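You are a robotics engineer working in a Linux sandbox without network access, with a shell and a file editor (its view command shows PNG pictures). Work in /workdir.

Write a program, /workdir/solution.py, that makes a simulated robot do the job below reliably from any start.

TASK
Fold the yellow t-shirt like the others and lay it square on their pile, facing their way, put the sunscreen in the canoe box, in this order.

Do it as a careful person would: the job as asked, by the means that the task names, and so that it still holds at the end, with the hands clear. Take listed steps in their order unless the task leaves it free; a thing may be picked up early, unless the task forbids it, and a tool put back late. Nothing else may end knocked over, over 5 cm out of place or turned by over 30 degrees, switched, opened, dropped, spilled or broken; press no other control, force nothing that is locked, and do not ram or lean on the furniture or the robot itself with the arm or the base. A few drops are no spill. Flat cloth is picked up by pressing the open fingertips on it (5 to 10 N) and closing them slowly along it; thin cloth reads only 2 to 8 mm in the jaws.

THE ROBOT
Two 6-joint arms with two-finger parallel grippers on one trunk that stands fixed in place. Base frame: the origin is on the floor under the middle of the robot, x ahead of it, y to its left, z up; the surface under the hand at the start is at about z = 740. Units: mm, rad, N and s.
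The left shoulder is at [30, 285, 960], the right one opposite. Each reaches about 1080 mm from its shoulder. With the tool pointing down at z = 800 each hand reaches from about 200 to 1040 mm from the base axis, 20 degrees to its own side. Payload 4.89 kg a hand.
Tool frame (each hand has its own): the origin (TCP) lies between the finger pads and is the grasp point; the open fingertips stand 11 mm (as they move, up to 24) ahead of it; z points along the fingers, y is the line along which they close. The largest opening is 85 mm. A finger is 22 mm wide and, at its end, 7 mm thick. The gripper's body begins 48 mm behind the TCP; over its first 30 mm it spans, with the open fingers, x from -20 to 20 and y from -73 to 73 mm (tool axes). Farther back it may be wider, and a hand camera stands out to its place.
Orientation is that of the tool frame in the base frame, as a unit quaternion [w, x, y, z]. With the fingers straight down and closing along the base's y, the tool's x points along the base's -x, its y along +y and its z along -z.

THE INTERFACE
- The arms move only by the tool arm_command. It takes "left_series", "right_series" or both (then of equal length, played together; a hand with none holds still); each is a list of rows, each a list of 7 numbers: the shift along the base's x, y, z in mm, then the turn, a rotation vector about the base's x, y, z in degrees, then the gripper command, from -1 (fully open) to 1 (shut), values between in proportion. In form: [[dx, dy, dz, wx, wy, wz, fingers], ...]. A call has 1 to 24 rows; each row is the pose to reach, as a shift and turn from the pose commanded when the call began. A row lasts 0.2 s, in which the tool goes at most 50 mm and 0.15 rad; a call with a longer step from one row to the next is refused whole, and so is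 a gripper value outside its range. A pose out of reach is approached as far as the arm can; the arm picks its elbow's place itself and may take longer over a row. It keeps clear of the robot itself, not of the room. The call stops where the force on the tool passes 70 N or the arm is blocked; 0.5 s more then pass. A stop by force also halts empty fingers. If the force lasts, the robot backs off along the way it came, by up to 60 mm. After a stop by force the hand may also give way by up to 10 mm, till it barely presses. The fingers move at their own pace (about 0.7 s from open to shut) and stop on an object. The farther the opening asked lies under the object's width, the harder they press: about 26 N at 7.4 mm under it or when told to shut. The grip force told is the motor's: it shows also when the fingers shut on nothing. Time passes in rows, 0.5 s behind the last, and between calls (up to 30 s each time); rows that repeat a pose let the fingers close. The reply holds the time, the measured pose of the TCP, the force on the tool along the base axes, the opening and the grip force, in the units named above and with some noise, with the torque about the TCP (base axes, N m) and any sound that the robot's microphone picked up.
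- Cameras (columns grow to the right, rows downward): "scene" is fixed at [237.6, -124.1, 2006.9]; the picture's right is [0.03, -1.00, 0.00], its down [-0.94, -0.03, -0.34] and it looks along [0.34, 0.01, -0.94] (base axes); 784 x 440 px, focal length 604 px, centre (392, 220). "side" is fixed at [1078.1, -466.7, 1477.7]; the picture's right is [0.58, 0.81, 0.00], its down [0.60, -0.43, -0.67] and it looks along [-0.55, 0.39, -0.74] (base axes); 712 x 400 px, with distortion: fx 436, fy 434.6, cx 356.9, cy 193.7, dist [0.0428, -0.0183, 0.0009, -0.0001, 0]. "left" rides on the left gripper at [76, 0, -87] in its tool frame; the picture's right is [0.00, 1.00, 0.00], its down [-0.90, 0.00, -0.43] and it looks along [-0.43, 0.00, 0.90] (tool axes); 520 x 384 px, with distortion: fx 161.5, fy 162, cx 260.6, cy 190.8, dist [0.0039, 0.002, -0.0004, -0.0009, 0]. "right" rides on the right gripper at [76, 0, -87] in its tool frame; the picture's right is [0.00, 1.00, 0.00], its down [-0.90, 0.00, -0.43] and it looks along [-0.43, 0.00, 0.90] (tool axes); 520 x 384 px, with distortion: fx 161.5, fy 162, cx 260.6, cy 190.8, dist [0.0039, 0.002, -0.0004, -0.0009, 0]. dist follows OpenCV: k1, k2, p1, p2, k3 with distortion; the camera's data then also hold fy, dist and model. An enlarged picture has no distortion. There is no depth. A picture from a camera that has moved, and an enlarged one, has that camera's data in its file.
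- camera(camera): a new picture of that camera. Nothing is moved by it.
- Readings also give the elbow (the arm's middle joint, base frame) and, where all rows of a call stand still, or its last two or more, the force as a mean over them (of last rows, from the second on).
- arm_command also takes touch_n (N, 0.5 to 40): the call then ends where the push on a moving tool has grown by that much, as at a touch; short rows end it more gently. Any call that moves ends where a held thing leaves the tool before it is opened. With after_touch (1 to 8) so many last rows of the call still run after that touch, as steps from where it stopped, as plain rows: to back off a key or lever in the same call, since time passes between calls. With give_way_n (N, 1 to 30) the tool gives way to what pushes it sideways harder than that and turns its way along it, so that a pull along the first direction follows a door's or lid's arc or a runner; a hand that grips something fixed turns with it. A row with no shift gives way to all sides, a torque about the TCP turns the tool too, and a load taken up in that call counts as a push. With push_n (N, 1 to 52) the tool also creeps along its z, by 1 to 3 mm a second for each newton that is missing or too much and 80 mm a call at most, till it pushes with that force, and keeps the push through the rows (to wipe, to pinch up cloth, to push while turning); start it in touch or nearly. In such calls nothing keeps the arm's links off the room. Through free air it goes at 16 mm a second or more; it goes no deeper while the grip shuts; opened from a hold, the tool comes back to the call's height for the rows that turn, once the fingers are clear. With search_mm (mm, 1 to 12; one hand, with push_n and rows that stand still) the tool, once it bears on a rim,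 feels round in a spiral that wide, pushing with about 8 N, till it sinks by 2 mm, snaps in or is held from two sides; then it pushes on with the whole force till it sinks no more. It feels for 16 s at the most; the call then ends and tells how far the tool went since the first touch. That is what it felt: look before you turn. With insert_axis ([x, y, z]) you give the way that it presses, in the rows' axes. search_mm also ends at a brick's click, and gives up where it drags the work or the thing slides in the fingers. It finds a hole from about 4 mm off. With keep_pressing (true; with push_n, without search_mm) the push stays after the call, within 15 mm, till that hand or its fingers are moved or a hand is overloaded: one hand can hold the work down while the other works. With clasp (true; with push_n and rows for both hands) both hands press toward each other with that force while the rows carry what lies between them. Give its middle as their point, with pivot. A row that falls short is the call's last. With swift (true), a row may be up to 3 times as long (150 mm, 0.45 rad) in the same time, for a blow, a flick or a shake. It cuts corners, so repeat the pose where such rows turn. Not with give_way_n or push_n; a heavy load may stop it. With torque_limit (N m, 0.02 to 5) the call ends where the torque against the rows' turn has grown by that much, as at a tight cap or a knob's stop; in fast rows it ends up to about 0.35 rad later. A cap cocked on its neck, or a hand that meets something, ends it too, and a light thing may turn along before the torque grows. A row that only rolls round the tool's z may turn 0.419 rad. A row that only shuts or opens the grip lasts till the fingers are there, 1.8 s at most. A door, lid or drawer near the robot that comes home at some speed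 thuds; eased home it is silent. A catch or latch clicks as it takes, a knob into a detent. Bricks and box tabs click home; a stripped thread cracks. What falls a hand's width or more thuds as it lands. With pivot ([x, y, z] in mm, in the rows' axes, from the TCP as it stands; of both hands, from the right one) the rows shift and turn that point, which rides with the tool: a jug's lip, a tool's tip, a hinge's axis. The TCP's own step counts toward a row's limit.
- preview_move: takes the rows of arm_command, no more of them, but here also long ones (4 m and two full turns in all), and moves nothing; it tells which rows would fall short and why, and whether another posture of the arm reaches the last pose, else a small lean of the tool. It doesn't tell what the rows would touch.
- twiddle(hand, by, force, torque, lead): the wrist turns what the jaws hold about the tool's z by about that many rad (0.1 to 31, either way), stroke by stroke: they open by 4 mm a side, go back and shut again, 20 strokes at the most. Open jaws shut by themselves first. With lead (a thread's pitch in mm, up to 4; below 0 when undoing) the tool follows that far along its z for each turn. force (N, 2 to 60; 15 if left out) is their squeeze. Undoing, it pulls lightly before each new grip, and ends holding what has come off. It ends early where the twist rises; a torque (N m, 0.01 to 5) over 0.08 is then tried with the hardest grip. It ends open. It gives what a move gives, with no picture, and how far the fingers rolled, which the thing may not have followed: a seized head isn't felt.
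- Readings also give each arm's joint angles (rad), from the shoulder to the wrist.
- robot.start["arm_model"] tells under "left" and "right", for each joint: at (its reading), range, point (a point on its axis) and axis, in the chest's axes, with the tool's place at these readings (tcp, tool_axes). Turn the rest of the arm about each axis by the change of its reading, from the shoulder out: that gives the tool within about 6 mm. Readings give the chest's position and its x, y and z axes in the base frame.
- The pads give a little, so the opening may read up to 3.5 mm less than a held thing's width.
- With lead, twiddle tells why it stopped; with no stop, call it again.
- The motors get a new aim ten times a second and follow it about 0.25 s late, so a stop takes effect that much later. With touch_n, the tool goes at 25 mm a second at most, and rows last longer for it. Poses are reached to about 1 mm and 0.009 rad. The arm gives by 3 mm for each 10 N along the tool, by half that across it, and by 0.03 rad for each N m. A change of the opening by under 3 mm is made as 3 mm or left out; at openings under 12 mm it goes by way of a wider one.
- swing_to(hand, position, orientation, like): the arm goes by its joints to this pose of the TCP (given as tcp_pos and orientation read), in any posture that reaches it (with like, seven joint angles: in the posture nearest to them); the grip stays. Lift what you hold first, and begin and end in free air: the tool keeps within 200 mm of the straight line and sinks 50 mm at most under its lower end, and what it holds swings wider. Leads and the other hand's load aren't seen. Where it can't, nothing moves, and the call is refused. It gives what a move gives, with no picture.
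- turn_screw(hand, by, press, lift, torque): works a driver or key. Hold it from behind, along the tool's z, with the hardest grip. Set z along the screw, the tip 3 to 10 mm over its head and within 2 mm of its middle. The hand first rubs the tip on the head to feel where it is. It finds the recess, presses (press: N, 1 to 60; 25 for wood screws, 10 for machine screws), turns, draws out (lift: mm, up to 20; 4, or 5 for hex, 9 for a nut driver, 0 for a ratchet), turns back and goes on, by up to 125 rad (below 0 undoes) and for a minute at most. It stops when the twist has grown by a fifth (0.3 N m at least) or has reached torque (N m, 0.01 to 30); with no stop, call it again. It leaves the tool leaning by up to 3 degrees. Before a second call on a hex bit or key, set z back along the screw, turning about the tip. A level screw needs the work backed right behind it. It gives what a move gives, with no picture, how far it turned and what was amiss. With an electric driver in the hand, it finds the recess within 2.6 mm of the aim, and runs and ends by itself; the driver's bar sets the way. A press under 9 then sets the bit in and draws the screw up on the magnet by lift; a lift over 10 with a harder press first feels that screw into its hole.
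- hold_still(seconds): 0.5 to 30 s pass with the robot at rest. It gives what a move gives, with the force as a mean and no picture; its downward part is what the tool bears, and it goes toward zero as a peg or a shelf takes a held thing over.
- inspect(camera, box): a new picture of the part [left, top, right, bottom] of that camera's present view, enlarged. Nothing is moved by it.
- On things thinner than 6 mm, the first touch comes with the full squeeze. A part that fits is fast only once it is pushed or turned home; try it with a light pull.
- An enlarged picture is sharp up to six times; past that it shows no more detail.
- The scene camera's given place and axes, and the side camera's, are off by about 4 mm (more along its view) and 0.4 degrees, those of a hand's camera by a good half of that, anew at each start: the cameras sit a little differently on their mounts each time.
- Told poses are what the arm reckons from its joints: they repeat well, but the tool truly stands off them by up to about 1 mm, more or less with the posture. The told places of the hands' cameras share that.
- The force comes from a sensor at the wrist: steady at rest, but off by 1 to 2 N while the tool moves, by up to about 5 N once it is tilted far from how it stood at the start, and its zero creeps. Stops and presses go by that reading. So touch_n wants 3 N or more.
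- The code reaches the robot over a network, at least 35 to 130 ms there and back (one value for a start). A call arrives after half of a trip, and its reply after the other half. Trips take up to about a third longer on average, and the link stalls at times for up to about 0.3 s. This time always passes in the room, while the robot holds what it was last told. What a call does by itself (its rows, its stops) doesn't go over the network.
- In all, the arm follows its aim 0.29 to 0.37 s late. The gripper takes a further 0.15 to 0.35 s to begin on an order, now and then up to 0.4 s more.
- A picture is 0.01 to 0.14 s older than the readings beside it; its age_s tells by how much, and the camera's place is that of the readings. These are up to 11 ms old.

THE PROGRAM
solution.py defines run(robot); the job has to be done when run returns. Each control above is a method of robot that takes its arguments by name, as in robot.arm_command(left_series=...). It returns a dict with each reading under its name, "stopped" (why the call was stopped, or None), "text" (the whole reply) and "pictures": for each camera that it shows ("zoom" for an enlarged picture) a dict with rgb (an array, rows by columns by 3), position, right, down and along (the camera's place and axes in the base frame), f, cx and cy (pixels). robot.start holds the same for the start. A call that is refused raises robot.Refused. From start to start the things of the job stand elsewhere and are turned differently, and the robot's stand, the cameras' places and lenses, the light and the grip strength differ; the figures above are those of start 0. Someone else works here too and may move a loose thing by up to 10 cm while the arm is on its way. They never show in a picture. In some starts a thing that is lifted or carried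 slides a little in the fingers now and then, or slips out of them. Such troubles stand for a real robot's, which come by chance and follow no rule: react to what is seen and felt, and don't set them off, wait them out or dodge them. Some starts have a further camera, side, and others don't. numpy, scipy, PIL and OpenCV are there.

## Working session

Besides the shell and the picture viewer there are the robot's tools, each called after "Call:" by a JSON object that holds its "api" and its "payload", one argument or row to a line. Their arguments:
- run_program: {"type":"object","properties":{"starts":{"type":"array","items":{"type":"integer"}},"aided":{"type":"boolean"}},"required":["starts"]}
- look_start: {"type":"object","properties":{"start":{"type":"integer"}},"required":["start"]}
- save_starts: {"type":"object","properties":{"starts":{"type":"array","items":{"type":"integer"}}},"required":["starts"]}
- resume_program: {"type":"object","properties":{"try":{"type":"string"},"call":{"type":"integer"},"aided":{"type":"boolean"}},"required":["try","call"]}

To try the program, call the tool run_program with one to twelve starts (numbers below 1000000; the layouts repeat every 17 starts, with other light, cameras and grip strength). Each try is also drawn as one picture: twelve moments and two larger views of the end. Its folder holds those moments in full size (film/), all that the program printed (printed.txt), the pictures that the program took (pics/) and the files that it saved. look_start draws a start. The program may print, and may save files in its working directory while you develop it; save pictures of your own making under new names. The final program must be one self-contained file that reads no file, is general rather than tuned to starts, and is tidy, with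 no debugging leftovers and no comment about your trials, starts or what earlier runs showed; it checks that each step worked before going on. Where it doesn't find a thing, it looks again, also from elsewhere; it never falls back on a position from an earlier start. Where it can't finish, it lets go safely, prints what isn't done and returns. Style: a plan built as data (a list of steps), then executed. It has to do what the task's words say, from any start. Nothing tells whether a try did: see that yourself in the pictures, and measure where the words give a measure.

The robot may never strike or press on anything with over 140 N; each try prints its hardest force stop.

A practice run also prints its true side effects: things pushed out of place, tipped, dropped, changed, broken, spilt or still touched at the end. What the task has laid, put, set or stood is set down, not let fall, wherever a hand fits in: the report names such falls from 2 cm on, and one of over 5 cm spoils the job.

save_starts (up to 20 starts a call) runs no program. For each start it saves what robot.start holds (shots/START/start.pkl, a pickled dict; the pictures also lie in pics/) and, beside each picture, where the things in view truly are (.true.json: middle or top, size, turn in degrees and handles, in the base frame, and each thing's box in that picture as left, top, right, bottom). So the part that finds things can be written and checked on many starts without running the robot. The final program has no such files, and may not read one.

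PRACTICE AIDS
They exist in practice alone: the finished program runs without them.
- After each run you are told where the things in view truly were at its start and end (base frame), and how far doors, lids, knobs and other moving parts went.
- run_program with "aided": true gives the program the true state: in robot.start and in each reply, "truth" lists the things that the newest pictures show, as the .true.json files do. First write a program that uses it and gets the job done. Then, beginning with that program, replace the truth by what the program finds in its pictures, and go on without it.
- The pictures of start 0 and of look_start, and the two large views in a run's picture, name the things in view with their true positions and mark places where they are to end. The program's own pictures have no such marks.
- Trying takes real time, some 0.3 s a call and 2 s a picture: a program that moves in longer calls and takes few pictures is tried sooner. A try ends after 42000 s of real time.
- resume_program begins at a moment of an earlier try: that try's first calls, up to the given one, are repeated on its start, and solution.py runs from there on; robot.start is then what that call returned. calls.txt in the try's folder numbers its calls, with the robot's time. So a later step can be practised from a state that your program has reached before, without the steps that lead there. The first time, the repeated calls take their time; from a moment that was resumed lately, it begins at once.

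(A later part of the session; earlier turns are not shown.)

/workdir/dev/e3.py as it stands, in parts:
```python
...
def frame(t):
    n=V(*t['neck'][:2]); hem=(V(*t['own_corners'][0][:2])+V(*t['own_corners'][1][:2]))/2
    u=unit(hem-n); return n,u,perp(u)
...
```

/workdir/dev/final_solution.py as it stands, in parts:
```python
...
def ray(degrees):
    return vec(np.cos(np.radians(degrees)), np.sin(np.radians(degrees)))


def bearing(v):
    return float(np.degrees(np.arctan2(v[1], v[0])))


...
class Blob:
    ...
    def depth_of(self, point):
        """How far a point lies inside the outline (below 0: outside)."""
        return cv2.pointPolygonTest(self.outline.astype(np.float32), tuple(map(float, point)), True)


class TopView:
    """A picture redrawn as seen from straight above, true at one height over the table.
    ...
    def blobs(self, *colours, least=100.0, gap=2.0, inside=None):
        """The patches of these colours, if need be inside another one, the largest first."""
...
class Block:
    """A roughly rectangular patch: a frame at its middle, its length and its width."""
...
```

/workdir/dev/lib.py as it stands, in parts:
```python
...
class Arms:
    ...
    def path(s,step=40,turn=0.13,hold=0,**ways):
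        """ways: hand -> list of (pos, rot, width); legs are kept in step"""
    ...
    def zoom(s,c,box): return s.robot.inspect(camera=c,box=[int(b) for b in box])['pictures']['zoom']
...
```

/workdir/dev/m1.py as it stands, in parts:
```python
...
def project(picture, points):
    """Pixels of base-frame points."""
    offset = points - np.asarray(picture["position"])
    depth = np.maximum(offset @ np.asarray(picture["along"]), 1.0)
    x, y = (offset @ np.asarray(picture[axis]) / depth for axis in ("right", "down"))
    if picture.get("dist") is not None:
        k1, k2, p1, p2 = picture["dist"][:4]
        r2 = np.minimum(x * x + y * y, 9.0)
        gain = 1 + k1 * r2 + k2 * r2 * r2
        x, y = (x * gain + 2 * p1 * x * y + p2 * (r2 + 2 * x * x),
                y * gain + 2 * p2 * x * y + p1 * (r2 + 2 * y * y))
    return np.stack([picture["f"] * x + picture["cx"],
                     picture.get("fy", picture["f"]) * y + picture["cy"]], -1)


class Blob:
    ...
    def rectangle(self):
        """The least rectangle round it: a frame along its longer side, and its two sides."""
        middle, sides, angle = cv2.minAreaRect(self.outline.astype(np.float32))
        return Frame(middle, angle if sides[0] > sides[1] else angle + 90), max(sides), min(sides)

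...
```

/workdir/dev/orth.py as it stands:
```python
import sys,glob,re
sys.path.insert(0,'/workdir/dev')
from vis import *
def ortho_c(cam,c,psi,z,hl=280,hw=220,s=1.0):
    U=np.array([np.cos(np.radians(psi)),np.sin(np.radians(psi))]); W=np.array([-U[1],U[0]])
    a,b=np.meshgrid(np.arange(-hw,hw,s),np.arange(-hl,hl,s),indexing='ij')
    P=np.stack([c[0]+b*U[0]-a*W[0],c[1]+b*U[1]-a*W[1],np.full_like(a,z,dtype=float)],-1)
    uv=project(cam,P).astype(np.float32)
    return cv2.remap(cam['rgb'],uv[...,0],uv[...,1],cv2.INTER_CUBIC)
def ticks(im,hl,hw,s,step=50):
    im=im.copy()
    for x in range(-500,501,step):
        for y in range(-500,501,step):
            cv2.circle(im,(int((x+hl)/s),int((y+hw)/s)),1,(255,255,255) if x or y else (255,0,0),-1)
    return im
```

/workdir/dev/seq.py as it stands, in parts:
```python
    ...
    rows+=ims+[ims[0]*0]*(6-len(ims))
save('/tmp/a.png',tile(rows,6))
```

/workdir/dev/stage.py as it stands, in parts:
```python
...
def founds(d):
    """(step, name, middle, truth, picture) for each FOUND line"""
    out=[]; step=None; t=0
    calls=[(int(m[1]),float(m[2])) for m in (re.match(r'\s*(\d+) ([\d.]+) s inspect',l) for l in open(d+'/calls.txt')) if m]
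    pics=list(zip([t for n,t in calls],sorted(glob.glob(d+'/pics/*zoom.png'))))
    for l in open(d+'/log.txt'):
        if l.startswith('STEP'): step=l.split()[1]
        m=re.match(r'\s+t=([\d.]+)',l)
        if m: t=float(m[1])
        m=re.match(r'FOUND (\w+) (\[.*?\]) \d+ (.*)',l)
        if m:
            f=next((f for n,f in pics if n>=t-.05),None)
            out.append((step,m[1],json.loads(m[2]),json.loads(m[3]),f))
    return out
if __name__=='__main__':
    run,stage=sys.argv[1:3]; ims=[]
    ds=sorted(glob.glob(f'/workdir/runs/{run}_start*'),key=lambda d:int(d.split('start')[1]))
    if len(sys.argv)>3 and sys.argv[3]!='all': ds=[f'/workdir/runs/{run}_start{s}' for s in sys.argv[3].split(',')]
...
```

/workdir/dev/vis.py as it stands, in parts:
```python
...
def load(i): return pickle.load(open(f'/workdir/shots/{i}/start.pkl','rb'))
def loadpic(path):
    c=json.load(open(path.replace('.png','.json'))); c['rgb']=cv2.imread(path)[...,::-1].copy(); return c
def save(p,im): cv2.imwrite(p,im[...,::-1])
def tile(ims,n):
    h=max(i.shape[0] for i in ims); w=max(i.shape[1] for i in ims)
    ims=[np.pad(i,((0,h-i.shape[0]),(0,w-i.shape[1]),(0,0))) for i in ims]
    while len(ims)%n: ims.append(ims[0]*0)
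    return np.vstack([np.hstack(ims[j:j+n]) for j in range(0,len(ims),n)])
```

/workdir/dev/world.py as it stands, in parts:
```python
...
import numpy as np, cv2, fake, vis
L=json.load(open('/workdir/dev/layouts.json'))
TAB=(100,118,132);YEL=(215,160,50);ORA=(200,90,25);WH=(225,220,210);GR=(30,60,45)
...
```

Call:
{"api": "run_program", "payload": {
  "starts": [121023,517345,88997,15439,730290,359623,883343,452768,697467,898187,204775,444612]
}}

```text
start 121023: the program ran to its end; ended at 191 s after 96 calls; force stops 0; side effects: none; picture: runs/024_start121023/film.png
truly, at the start (base frame, mm): yellow t-shirt middle [712.0, 75.0, 742.0], its own corners (two of the hem, then the upper outer ends) [[932.0, -106.0, 742.0], [954.0, 226.0, 742.0], [614.0, 335.0, 743.0], [581.0, -169.0, 743.0]], the middle of its top edge [509.0, 89.0, 742.0], 100% lying open; sunscreen middle [809.0, -384.0, 789.0], turned 96.0 degrees; camp box top [642.0, -328.0, 744.0], turned 67.0 degrees; canoe box middle [642.0, -328.0, 767.0], turned 67.0 degrees; folded yellow t-shirt middle [720.0, 508.0, 771.0], turned 103.0 degrees; folded yellow t-shirt middle [721.0, 499.0, 750.0], turned 100.0 degrees
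truly, at the end (base frame, mm): yellow t-shirt middle [739.0, 507.0, 793.0], its own corners (two of the hem, then the upper outer ends) [[665.0, 445.0, 792.0], [652.0, 516.0, 789.0], [700.0, 455.0, 797.0], [778.0, 518.0, 798.0]], the middle of its top edge [624.0, 475.0, 783.0], 29% lying open; sunscreen middle [640.0, -328.0, 793.0], turned 95.0 degrees; camp box top [642.0, -328.0, 744.0], turned 67.0 degrees; canoe box middle [642.0, -328.0, 767.0], turned 67.0 degrees; folded yellow t-shirt middle [720.0, 508.0, 771.0], turned 103.0 degrees; folded yellow t-shirt middle [721.0, 499.0, 750.0], turned 100.0 degrees
The shirt lies folded on the pile, and the sunscreen is in the canoe box.

start 517345: the program ran to its end; ended at 190 s after 96 calls; force stops 0; side effects: none; picture: runs/024_start517345/film.png
truly, at the start (base frame, mm): yellow t-shirt middle [757.0, 36.0, 742.0], its own corners (two of the hem, then the upper outer ends) [[993.0, -125.0, 742.0], [984.0, 208.0, 742.0], [636.0, 285.0, 743.0], [649.0, -219.0, 743.0]], the middle of its top edge [554.0, 31.0, 742.0], 100% lying open; sunscreen middle [861.0, -320.0, 789.0], turned 175.0 degrees; camp box top [640.0, -336.0, 744.0], turned 116.0 degrees; canoe box middle [640.0, -336.0, 767.0], turned 116.0 degrees; folded yellow t-shirt middle [827.0, 484.0, 771.0], turned 98.0 degrees; folded yellow t-shirt middle [827.0, 475.0, 750.0], turned 96.0 degrees
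truly, at the end (base frame, mm): yellow t-shirt middle [847.0, 482.0, 794.0], its own corners (two of the hem, then the upper outer ends) [[760.0, 414.0, 792.0], [756.0, 478.0, 796.0], [827.0, 420.0, 800.0], [851.0, 463.0, 786.0]], the middle of its top edge [743.0, 460.0, 787.0], 26% lying open; sunscreen middle [644.0, -331.0, 793.0], turned 177.0 degrees; camp box top [640.0, -336.0, 744.0], turned 116.0 degrees; canoe box middle [640.0, -336.0, 767.0], turned 116.0 degrees; folded yellow t-shirt middle [827.0, 484.0, 771.0], turned 98.0 degrees; folded yellow t-shirt middle [827.0, 475.0, 750.0], turned 96.0 degrees
The shirt lies folded on the pile, and the sunscreen is in the canoe box.

start 88997: the program ran to its end; ended at 192 s after 96 calls; force stops 0; side effects: none; picture: runs/024_start88997/film.png
truly, at the start (base frame, mm): yellow t-shirt middle [623.0, 131.0, 742.0], its own corners (two of the hem, then the upper outer ends) [[851.0, -40.0, 742.0], [858.0, 293.0, 742.0], [513.0, 386.0, 743.0], [503.0, -119.0, 743.0]], the middle of its top edge [420.0, 135.0, 742.0], 100% lying open; sunscreen middle [871.0, -297.0, 789.0], turned -50.0 degrees; camp box top [648.0, -282.0, 744.0], turned 84.0 degrees; canoe box middle [648.0, -282.0, 767.0], turned 84.0 degrees
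truly, at the end (base frame, mm): yellow t-shirt middle [744.0, 559.0, 792.0], its own corners (two of the hem, then the upper outer ends) [[676.0, 482.0, 791.0], [665.0, 536.0, 793.0], [719.0, 494.0, 796.0], [691.0, 596.0, 791.0]], the middle of its top edge [635.0, 525.0, 783.0], 29% lying open; sunscreen middle [648.0, -280.0, 793.0], turned -51.0 degrees; camp box top [648.0, -282.0, 744.0], turned 84.0 degrees; canoe box middle [648.0, -282.0, 767.0], turned 84.0 degrees; folded yellow t-shirt middle [732.0, 560.0, 771.0], turned 109.0 degrees; folded yellow t-shirt middle [734.0, 554.0, 750.0], turned 106.0 degrees
The shirt lies folded on the pile, and the sunscreen is in the canoe box.

start 15439: the program ran to its end; ended at 181 s after 95 calls; force stops 0; side effects: none; picture: runs/024_start15439/film.png
truly, at the start (base frame, mm): yellow t-shirt middle [680.0, 74.0, 742.0], its own corners (two of the hem, then the upper outer ends) [[928.0, -66.0, 742.0], [892.0, 265.0, 742.0], [539.0, 313.0, 743.0], [593.0, -189.0, 743.0]], the middle of its top edge [478.0, 52.0, 742.0], 100% lying open; sunscreen middle [845.0, -298.0, 789.0], turned -3.0 degrees; camp box top [583.0, -265.0, 744.0], turned 168.0 degrees; canoe box middle [583.0, -265.0, 767.0], turned 168.0 degrees; folded yellow t-shirt middle [666.0, 519.0, 771.0], turned 98.0 degrees; folded yellow t-shirt middle [666.0, 511.0, 750.0], turned 95.0 degrees
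truly, at the end (base frame, mm): yellow t-shirt middle [681.0, 516.0, 793.0], its own corners (two of the hem, then the upper outer ends) [[607.0, 456.0, 790.0], [595.0, 542.0, 796.0], [649.0, 457.0, 796.0], [641.0, 551.0, 789.0]], the middle of its top edge [566.0, 501.0, 783.0], 29% lying open; sunscreen middle [585.0, -266.0, 793.0], turned -4.0 degrees; camp box top [583.0, -265.0, 744.0], turned 168.0 degrees; canoe box middle [583.0, -265.0, 767.0], turned 168.0 degrees; folded yellow t-shirt middle [666.0, 519.0, 771.0], turned 98.0 degrees; folded yellow t-shirt middle [666.0, 511.0, 750.0], turned 95.0 degrees
The shirt lies folded on the pile, and the sunscreen is in the canoe box.

start 730290: the program ran to its end; ended at 199 s after 99 calls; force stops 0; side effects: none; picture: runs/024_start730290/film.png
truly, at the start (base frame, mm): yellow t-shirt middle [677.0, 131.0, 742.0], its own corners (two of the hem, then the upper outer ends) [[900.0, -46.0, 742.0], [916.0, 286.0, 742.0], [575.0, 389.0, 743.0], [550.0, -115.0, 743.0]], the middle of its top edge [474.0, 141.0, 742.0], 100% lying open; sunscreen middle [798.0, -317.0, 789.0], turned -120.0 degrees; camp box top [640.0, -203.0, 744.0], turned 79.0 degrees
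truly, at the end (base frame, mm): yellow t-shirt middle [700.0, 564.0, 793.0], its own corners (two of the hem, then the upper outer ends) [[616.0, 524.0, 792.0], [639.0, 605.0, 789.0], [643.0, 529.0, 803.0], [690.0, 550.0, 787.0]], the middle of its top edge [577.0, 584.0, 783.0], 30% lying open; sunscreen middle [643.0, -201.0, 793.0], turned -121.0 degrees; camp box top [640.0, -203.0, 744.0], turned 79.0 degrees; canoe box middle [640.0, -203.0, 767.0], turned 79.0 degrees; folded yellow t-shirt middle [686.0, 573.0, 771.0], turned 77.0 degrees; folded yellow t-shirt middle [687.0, 572.0, 750.0], turned 75.0 degrees
The shirt lies folded on the pile, and the sunscreen is in the canoe box.

start 359623: the program ran to its end; ended at 192 s after 96 calls; force stops 0; side effects: none; picture: runs/024_start359623/film.png
truly, at the start (base frame, mm): yellow t-shirt middle [761.0, 128.0, 742.0], its own corners (two of the hem, then the upper outer ends) [[992.0, -39.0, 742.0], [993.0, 294.0, 742.0], [647.0, 381.0, 743.0], [646.0, -124.0, 743.0]], the middle of its top edge [558.0, 128.0, 742.0], 100% lying open; sunscreen middle [857.0, -145.0, 789.0], turned 126.0 degrees; camp box top [749.0, -275.0, 744.0], turned 82.0 degrees; canoe box middle [749.0, -275.0, 767.0], turned 82.0 degrees; folded yellow t-shirt middle [823.0, 571.0, 771.0], turned 84.0 degrees; folded yellow t-shirt middle [825.0, 573.0, 750.0], turned 82.0 degrees
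truly, at the end (base frame, mm): yellow t-shirt middle [836.0, 569.0, 793.0], its own corners (two of the hem, then the upper outer ends) [[752.0, 528.0, 792.0], [776.0, 592.0, 787.0], [776.0, 526.0, 802.0], [815.0, 524.0, 790.0]], the middle of its top edge [717.0, 592.0, 783.0], 30% lying open; sunscreen middle [750.0, -278.0, 793.0], turned 127.0 degrees; camp box top [749.0, -275.0, 744.0], turned 82.0 degrees; canoe box middle [749.0, -275.0, 767.0], turned 82.0 degrees; folded yellow t-shirt middle [823.0, 571.0, 771.0], turned 84.0 degrees; folded yellow t-shirt middle [825.0, 573.0, 750.0], turned 82.0 degrees
The shirt lies folded on the pile, and the sunscreen is in the canoe box.

start 883343: the program ran to its end; ended at 192 s after 95 calls; force stops 0; side effects: none; picture: runs/024_start883343/film.png
truly, at the start (base frame, mm): yellow t-shirt middle [782.0, 145.0, 742.0], its own corners (two of the hem, then the upper outer ends) [[1013.0, -22.0, 742.0], [1013.0, 311.0, 742.0], [667.0, 397.0, 743.0], [667.0, -107.0, 743.0]], the middle of its top edge [579.0, 145.0, 742.0], 100% lying open; sunscreen middle [866.0, -50.0, 789.0], turned -96.0 degrees; camp box top [793.0, -311.0, 744.0], turned 137.0 degrees; canoe box middle [793.0, -311.0, 767.0], turned 137.0 degrees; folded yellow t-shirt middle [846.0, 557.0, 771.0], turned 72.0 degrees; folded yellow t-shirt middle [848.0, 552.0, 750.0], turned 70.0 degrees
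truly, at the end (base frame, mm): yellow t-shirt middle [852.0, 548.0, 793.0], its own corners (two of the hem, then the upper outer ends) [[757.0, 535.0, 791.0], [792.0, 611.0, 795.0], [796.0, 525.0, 799.0], [821.0, 540.0, 787.0]], the middle of its top edge [743.0, 585.0, 783.0], 29% lying open; sunscreen middle [789.0, -313.0, 793.0], turned -96.0 degrees; camp box top [793.0, -311.0, 744.0], turned 137.0 degrees; canoe box middle [793.0, -311.0, 767.0], turned 137.0 degrees; folded yellow t-shirt middle [846.0, 557.0, 771.0], turned 72.0 degrees; folded yellow t-shirt middle [848.0, 552.0, 750.0], turned 70.0 degrees
The shirt lies folded on the pile, and the sunscreen is in the canoe box.

start 452768: the program ran to its end; ended at 182 s after 95 calls; force stops 0; side effects: none; picture: runs/024_start452768/film.png
truly, at the start (base frame, mm): yellow t-shirt middle [711.0, 76.0, 742.0], its own corners (two of the hem, then the upper outer ends) [[942.0, -91.0, 742.0], [943.0, 242.0, 742.0], [597.0, 328.0, 743.0], [596.0, -176.0, 743.0]], the middle of its top edge [508.0, 76.0, 742.0], 100% lying open; sunscreen middle [862.0, -310.0, 789.0], turned 86.0 degrees; camp box top [722.0, -338.0, 744.0], turned 57.0 degrees; canoe box middle [722.0, -338.0, 767.0], turned 57.0 degrees
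truly, at the end (base frame, mm): yellow t-shirt middle [768.0, 471.0, 792.0], its own corners (two of the hem, then the upper outer ends) [[695.0, 409.0, 791.0], [698.0, 487.0, 794.0], [721.0, 412.0, 796.0], [717.0, 513.0, 792.0]], the middle of its top edge [647.0, 472.0, 783.0], 29% lying open; sunscreen middle [723.0, -337.0, 793.0], turned 86.0 degrees; camp box top [722.0, -338.0, 744.0], turned 57.0 degrees; canoe box middle [722.0, -338.0, 767.0], turned 57.0 degrees; folded yellow t-shirt middle [749.0, 481.0, 771.0], turned 89.0 degrees; folded yellow t-shirt middle [751.0, 480.0, 750.0], turned 87.0 degrees
The shirt lies folded on the pile, and the sunscreen is in the canoe box.

start 697467: the program ran to its end; ended at 179 s after 95 calls; force stops 0; side effects: none; picture: runs/024_start697467/film.png
truly, at the start (base frame, mm): yellow t-shirt middle [659.0, 127.0, 742.0], its own corners (two of the hem, then the upper outer ends) [[887.0, -45.0, 742.0], [894.0, 288.0, 742.0], [550.0, 382.0, 743.0], [539.0, -123.0, 743.0]], the middle of its top edge [456.0, 132.0, 742.0], 100% lying open; sunscreen middle [814.0, -218.0, 789.0], turned -75.0 degrees; camp box top [642.0, -264.0, 744.0], turned 53.0 degrees; canoe box middle [642.0, -264.0, 767.0], turned 53.0 degrees
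truly, at the end (base frame, mm): yellow t-shirt middle [794.0, 540.0, 792.0], its own corners (two of the hem, then the upper outer ends) [[718.0, 483.0, 790.0], [710.0, 556.0, 789.0], [753.0, 487.0, 797.0], [769.0, 574.0, 788.0]], the middle of its top edge [676.0, 517.0, 783.0], 29% lying open; sunscreen middle [644.0, -265.0, 793.0], turned -77.0 degrees; camp box top [642.0, -264.0, 744.0], turned 53.0 degrees; canoe box middle [642.0, -264.0, 767.0], turned 53.0 degrees; folded yellow t-shirt middle [775.0, 550.0, 771.0], turned 96.0 degrees; folded yellow t-shirt middle [775.0, 543.0, 750.0], turned 93.0 degrees
The shirt lies folded on the pile, and the sunscreen is in the canoe box.

start 898187: the program ran to its end; ended at 190 s after 95 calls; force stops 0; side effects: none; picture: runs/024_start898187/film.png
truly, at the start (base frame, mm): yellow t-shirt middle [782.0, 145.0, 742.0], its own corners (two of the hem, then the upper outer ends) [[1013.0, -22.0, 742.0], [1013.0, 311.0, 742.0], [667.0, 397.0, 743.0], [667.0, -107.0, 743.0]], the middle of its top edge [579.0, 145.0, 742.0], 100% lying open; sunscreen middle [878.0, -295.0, 789.0], turned 168.0 degrees; camp box top [702.0, -264.0, 744.0], turned 80.0 degrees; canoe box middle [702.0, -264.0, 767.0], turned 80.0 degrees
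truly, at the end (base frame, mm): yellow t-shirt middle [764.0, 530.0, 794.0], its own corners (two of the hem, then the upper outer ends) [[678.0, 501.0, 791.0], [696.0, 577.0, 788.0], [713.0, 491.0, 803.0], [744.0, 526.0, 786.0]], the middle of its top edge [647.0, 566.0, 782.0], 30% lying open; sunscreen middle [703.0, -262.0, 793.0], turned 168.0 degrees; camp box top [702.0, -264.0, 744.0], turned 80.0 degrees; canoe box middle [702.0, -264.0, 767.0], turned 80.0 degrees; folded yellow t-shirt middle [759.0, 538.0, 771.0], turned 76.0 degrees; folded yellow t-shirt middle [761.0, 536.0, 750.0], turned 73.0 degrees
The shirt lies folded on the pile, and the sunscreen is in the canoe box.

start 204775: the program ran to its end; ended at 185 s after 95 calls; force stops 0; side effects: none; picture: runs/024_start204775/film.png
truly, at the start (base frame, mm): yellow t-shirt middle [701.0, 140.0, 742.0], its own corners (two of the hem, then the upper outer ends) [[927.0, -34.0, 742.0], [938.0, 299.0, 742.0], [595.0, 396.0, 743.0], [578.0, -108.0, 743.0]], the middle of its top edge [498.0, 147.0, 742.0], 100% lying open; sunscreen middle [830.0, -222.0, 789.0], turned 8.0 degrees; camp box top [686.0, -182.0, 744.0], turned 99.0 degrees; canoe box middle [686.0, -182.0, 767.0], turned 99.0 degrees; folded yellow t-shirt middle [708.0, 589.0, 771.0], turned 62.0 degrees; folded yellow t-shirt middle [710.0, 581.0, 750.0], turned 60.0 degrees
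truly, at the end (base frame, mm): yellow t-shirt middle [718.0, 578.0, 793.0], its own corners (two of the hem, then the upper outer ends) [[617.0, 569.0, 790.0], [656.0, 627.0, 790.0], [652.0, 554.0, 796.0], [703.0, 592.0, 786.0]], the middle of its top edge [618.0, 638.0, 783.0], 29% lying open; sunscreen middle [688.0, -184.0, 793.0], turned 8.0 degrees; camp box top [686.0, -182.0, 744.0], turned 99.0 degrees; canoe box middle [686.0, -182.0, 767.0], turned 99.0 degrees; folded yellow t-shirt middle [708.0, 589.0, 771.0], turned 62.0 degrees; folded yellow t-shirt middle [710.0, 581.0, 750.0], turned 60.0 degrees
The shirt lies folded on the pile, and the sunscreen is in the canoe box.

start 444612: the program ran to its end; ended at 191 s after 95 calls; force stops 0; side effects: none; picture: runs/024_start444612/film.png
truly, at the start (base frame, mm): yellow t-shirt middle [682.0, 145.0, 742.0], its own corners (two of the hem, then the upper outer ends) [[913.0, -22.0, 742.0], [913.0, 311.0, 742.0], [567.0, 397.0, 743.0], [567.0, -107.0, 743.0]], the middle of its top edge [479.0, 145.0, 742.0], 100% lying open; sunscreen middle [885.0, -176.0, 789.0], turned 127.0 degrees; camp box top [643.0, -234.0, 744.0], turned 78.0 degrees; canoe box middle [643.0, -234.0, 767.0], turned 78.0 degrees
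truly, at the end (base frame, mm): yellow t-shirt middle [784.0, 505.0, 794.0], its own corners (two of the hem, then the upper outer ends) [[701.0, 459.0, 790.0], [715.0, 521.0, 788.0], [731.0, 450.0, 796.0], [789.0, 473.0, 795.0]], the middle of its top edge [663.0, 510.0, 783.0], 28% lying open; sunscreen middle [642.0, -233.0, 793.0], turned 126.0 degrees; camp box top [643.0, -234.0, 744.0], turned 78.0 degrees; canoe box middle [643.0, -234.0, 767.0], turned 78.0 degrees; folded yellow t-shirt middle [769.0, 512.0, 771.0], turned 84.0 degrees; folded yellow t-shirt middle [770.0, 514.0, 750.0], turned 81.0 degrees
The shirt lies folded on the pile, and the sunscreen is in the canoe box.
```

```bash
cd /workdir; cat > dev/fin.py <<'E'
"""final sheet: python dev/fin.py RUN 'start:x,y,turned ...'"""
import sys,glob,json
sys.path.insert(0,'/workdir/dev')
from orth import *
L=json.load(open('/workdir/dev/layouts.json'))
run=sys.argv[1]; ims=[]
hl,hw,s=160,140,.7
for d in sorted(glob.glob(f'/workdir/runs/{run}_start*'),key=lambda d:int(d.split('start')[1])%17):
    n=int(d.split('start')[1]); p=L[str(n%17)]['pile']; c=p['centre']; psi=p['yaw']-90
    pics=[loadpic(f) for f in sorted(glob.glob(d+'/pics/*zoom.png'))]
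    pic=[q for q in pics if q['position'][1]>300][-1]
    im=ticks(ortho_c(pic,c,psi,800,hl,hw,s),hl,hw,s)
    cv2.rectangle(im,(int((hl-114.5)/s),int((hw-94.5)/s)),(int((hl+114.5)/s),int((hw+94.5)/s)),(255,0,255),1)
    cv2.putText(im,'%d L%d'%(n,n%17),(3,14),0,.45,(255,255,255),1); ims.append(im)
save('/tmp/a.png',tile(ims,4))
E
python dev/fin.py 024; python -c "
import json;L=json.load(open('/workdir/dev/layouts.json'));print({k:(v['pile']['centre'],v['pile']['yaw']) for k,v in L.items()})"
```

```text
{'0': ([720.0, 508.0, 771.0], 103.0), '1': ([827.0, 484.0, 771.0], 98.0), '2': ([732.0, 560.0, 771.0], 109.0), '3': ([666.0, 519.0, 771.0], 98.0), '4': ([686.0, 573.0, 771.0], 77.0), '5': ([823.0, 571.0, 771.0], 84.0), '6': ([846.0, 557.0, 771.0], 72.0), '7': ([749.0, 481.0, 771.0], 89.0), '8': ([775.0, 550.0, 771.0], 96.0), '9': ([759.0, 538.0, 771.0], 76.0), '10': ([708.0, 589.0, 771.0], 62.0), '11': ([769.0, 512.0, 771.0], 84.0), '12': ([749.0, 552.0, 771.0], 81.0), '13': ([775.0, 541.0, 771.0], 86.0), '14': ([751.0, 578.0, 771.0], 63.0), '15': ([742.0, 559.0, 771.0], 103.0), '16': ([774.0, 521.0, 771.0], 79.0)}
```

View /tmp/a.png

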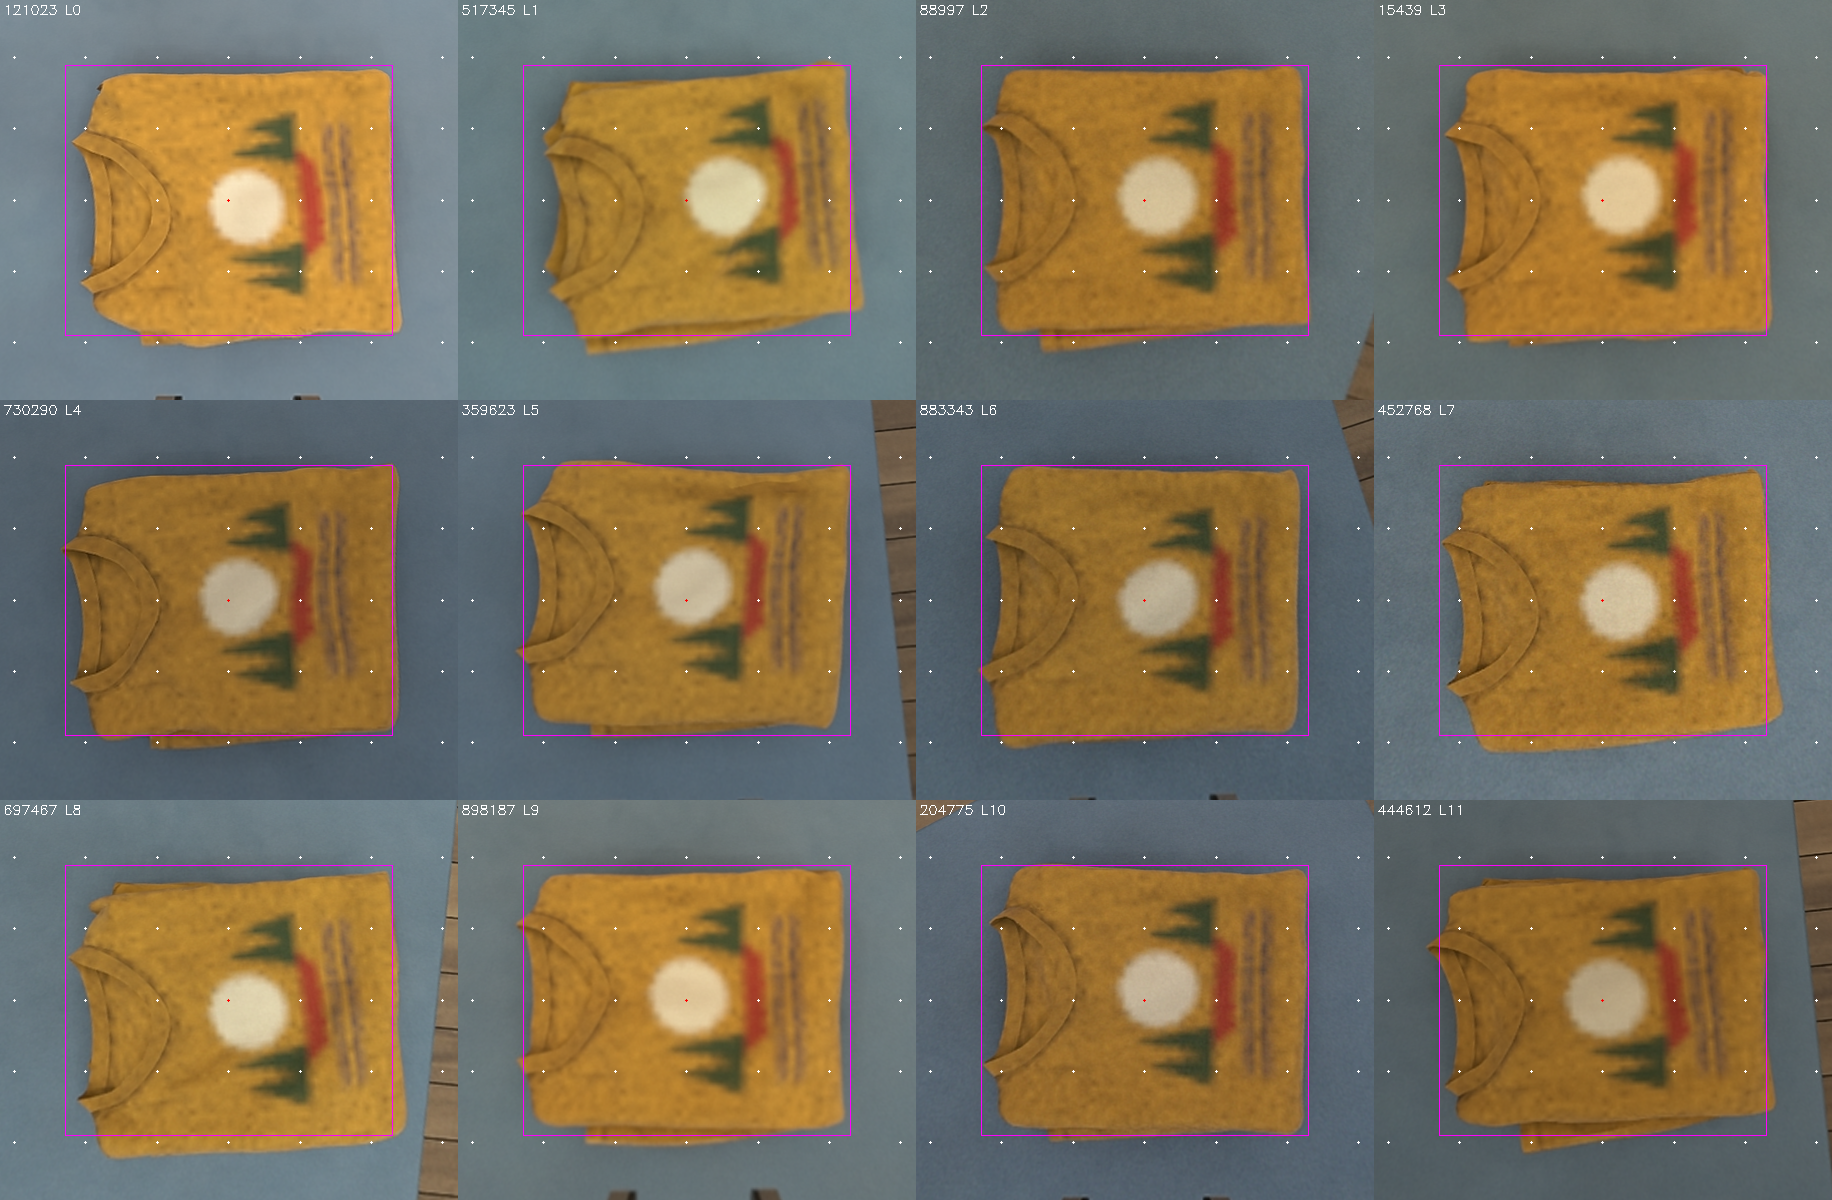

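```bash
cd /workdir; ls runs/024_start444612/pics | grep png; cat > dev/fin2.py <<'E'
"""stage sheet without logs: python dev/fin2.py RUN starts"""
import sys,glob,json
sys.path.insert(0,'/workdir/dev')
from orth import *
import importlib.util
sp=importlib.util.spec_from_file_location('S','/workdir/dev/final_solution.py'); S=importlib.util.module_from_spec(sp); sp.loader.exec_module(S)
run=sys.argv[1]
for n in sys.argv[2].split(','):
    d=f'/workdir/runs/{run}_start{n}'
    for f in sorted(glob.glob(d+'/pics/*zoom.png')):
        p=loadpic(f); print(f[-14:],np.round(p['position']),round(S.bearing(p['right'])))
E
python dev/fin2.py 024 444612; cat dev/vis.py | head -40
```

```text
000_left.png
000_right.png
000_scene.png
000_side.png
002_right.png
004_left.png
007_left.png
009_zoom.png
011_zoom.png
014_zoom.png
017_zoom.png
021_zoom.png
022_zoom.png
039_zoom.png
042_zoom.png
043_zoom.png
054_zoom.png
056_zoom.png
057_zoom.png
069_zoom.png
072_zoom.png
074_zoom.png
083_zoom.png
085_zoom.png
087_zoom.png
096_zoom.png
098_right.png
100_zoom.png
102_right.png
105_zoom.png
107_zoom.png
113_zoom.png
118_zoom.png
s/009_zoom.png [ 742.  522. 1067.] 60
s/011_zoom.png [ 676.  409. 1067.] 60
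s/014_zoom.png [ 740.  526. 1068.] 60
s/017_zoom.png [ 634.  141. 1269.] 90
s/021_zoom.png [459. 243. 946.] 90
s/022_zoom.png [967. 259. 930.] -79
s/039_zoom.png [ 533.  251. 1156.] -12
s/042_zoom.png [232. 178. 931.] 79
s/043_zoom.png [677.  22. 930.] -88
s/054_zoom.png [ 549.  302. 1081.] -11
s/056_zoom.png [755. 382. 934.] -10
s/057_zoom.png [716.  93. 928.] 170
s/069_zoom.png [ 741.  526. 1068.] 60
s/072_zoom.png [ 390.  330. 1042.] -10
s/074_zoom.png [521. 375. 938.] -10
s/083_zoom.png [ 740.  525. 1068.] 60
s/085_zoom.png [ 480.  353. 1042.] -5
s/087_zoom.png [600. 444. 938.] -6
s/096_zoom.png [ 770.  544. 1096.] -5
s/100_zoom.png [ 613. -234. 1057.] 90
s/105_zoom.png [ 886. -176. 1001.] 0
s/107_zoom.png [ 813. -159.  994.] 78
s/113_zoom.png [ 569. -217.  983.] 78
s/118_zoom.png [ 612. -233. 1058.] 90
import numpy as np, cv2, pickle, json
def project(cam,P):
    P=np.asarray(P,float)-np.asarray(cam['position'])
    z=P@np.asarray(cam['along']); x=P@np.asarray(cam['right'])/z; y=P@np.asarray(cam['down'])/z
    if cam.get('dist') is not None:
        k1,k2,p1,p2,k3=cam['dist']; r2=x*x+y*y; g=1+k1*r2+k2*r2**2+k3*r2**3
        x,y=x*g+2*p1*x*y+p2*(r2+2*x*x), y*g+p1*(r2+2*y*y)+2*p2*x*y
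    u=cam['f']*x+cam['cx']; v=cam.get('fy',cam['f'])*y+cam['cy']
    u=np.where(z>0,u,-1e4)
    return np.stack([u,v],-1)
def ortho(cam,z=742,x0=150,x1=1150,y0=-700,y1=900,s=2.0):
    xs=np.arange(x1,x0,-s); ys=np.arange(y1,y0,-s)
    X,Y=np.meshgrid(xs,ys,indexing='ij')
    uv=project(cam,np.stack([X,Y,np.full_like(X,z)],-1)).astype(np.float32)
    return cv2.remap(cam['rgb'],uv[...,0],uv[...,1],cv2.INTER_LINEAR)
def grid(im,x1,y1,s,step=100):
    im=im.copy();h,w=im.shape[:2]
    for x in range(-2000,2000,step):
        r=int(round((x1-x)/s))
        if 0<=r<h: cv2.line(im,(0,r),(w,r),(255,255,255),1) if 0 else None; im[r,::6]=255; cv2.putText(im,str(x),(0,r-2),0,0.35,(255,255,255),1)
    for y in range(-2000,2000,step):
        c=int(round((y1-y)/s))
        if 0<=c<w: im[::6,c]=255; cv2.putText(im,str(y),(c+2,10),0,0.35,(255,255,255),1)
    return im
def load(i): return pickle.load(open(f'/workdir/shots/{i}/start.pkl','rb'))
def loadpic(path):
    c=json.load(open(path.replace('.png','.json'))); c['rgb']=cv2.imread(path)[...,::-1].copy(); return c
def save(p,im): cv2.imwrite(p,im[...,::-1])
def tile(ims,n):
    h=max(i.shape[0] for i in ims); w=max(i.shape[1] for i in ims)
    ims=[np.pad(i,((0,h-i.shape[0]),(0,w-i.shape[1]),(0,0))) for i in ims]
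    while len(ims)%n: ims.append(ims[0]*0)
    return np.vstack([np.hstack(ims[j:j+n]) for j in range(0,len(ims),n)])
```

```bash
cd /workdir; cat > dev/fin2.py <<'E'
"""stage sheet without logs: python dev/fin2.py RUN starts"""
import sys,glob,json
sys.path.insert(0,'/workdir/dev')
from orth import *
import importlib.util
sp=importlib.util.spec_from_file_location('S','/workdir/dev/final_solution.py'); S=importlib.util.module_from_spec(sp); sp.loader.exec_module(S)
L=json.load(open('/workdir/dev/layouts.json'))
def stages(d):
    out={}
    for f in sorted(glob.glob(d+'/pics/*zoom.png')):
        p=loadpic(f); z=p['position'][2]; b=S.bearing(p['right'])
        if p['position'][1]<-50 or abs(b-60)<1.5 or z<1000: continue
        if 1140<z<1170: out['side']=p
        elif 1072<z<1088: out['strip']=p
        elif 1035<z<1050: out['pack2' if 'pack1' in out else 'pack1']=p
        elif 1090<z<1105: out['top']=p
    return out
def block(p,level):
    h=S.bearing(p['right']); c=np.array(p['position'][:2])+0.1*(p['position'][2]-740)*S.ray(h-90)
    v=S.TopView(p,c,330,level); b=max(v.blobs('yellow',least=12000),key=lambda b:b.depth_of(c)); return S.Block(b,h),v
if __name__=='__main__':
  run=sys.argv[1]; rows=[]
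  for n in sys.argv[2].split(','):
    d=f'/workdir/runs/{run}_start{n}'; st=stages(d); ims=[]
    for k,level,hl in (('strip',8,240),('pack1',22,140),('pack2',22,140),('top',60,140)):
        B,v=block(st[k],level); hw,s=120,.65
        im=ticks(ortho_c(st[k],B.frame.origin,B.frame.heading,740+level,hl,hw,s),hl,hw,s)
        for y in (-94.5,94.5): im[int((hw+y)/s),::3]=(255,0,255)
        cv2.putText(im,'%s %s l%d w%d'%(n,k,B.length,B.width),(3,14),0,.45,(255,255,255),1); ims.append(im)
    rows.append(np.hstack(ims))
  save('/tmp/a.png',np.vstack(rows))
E
python dev/fin2.py 024 444612,517345,88997,15439
```

```text
(no output)
```

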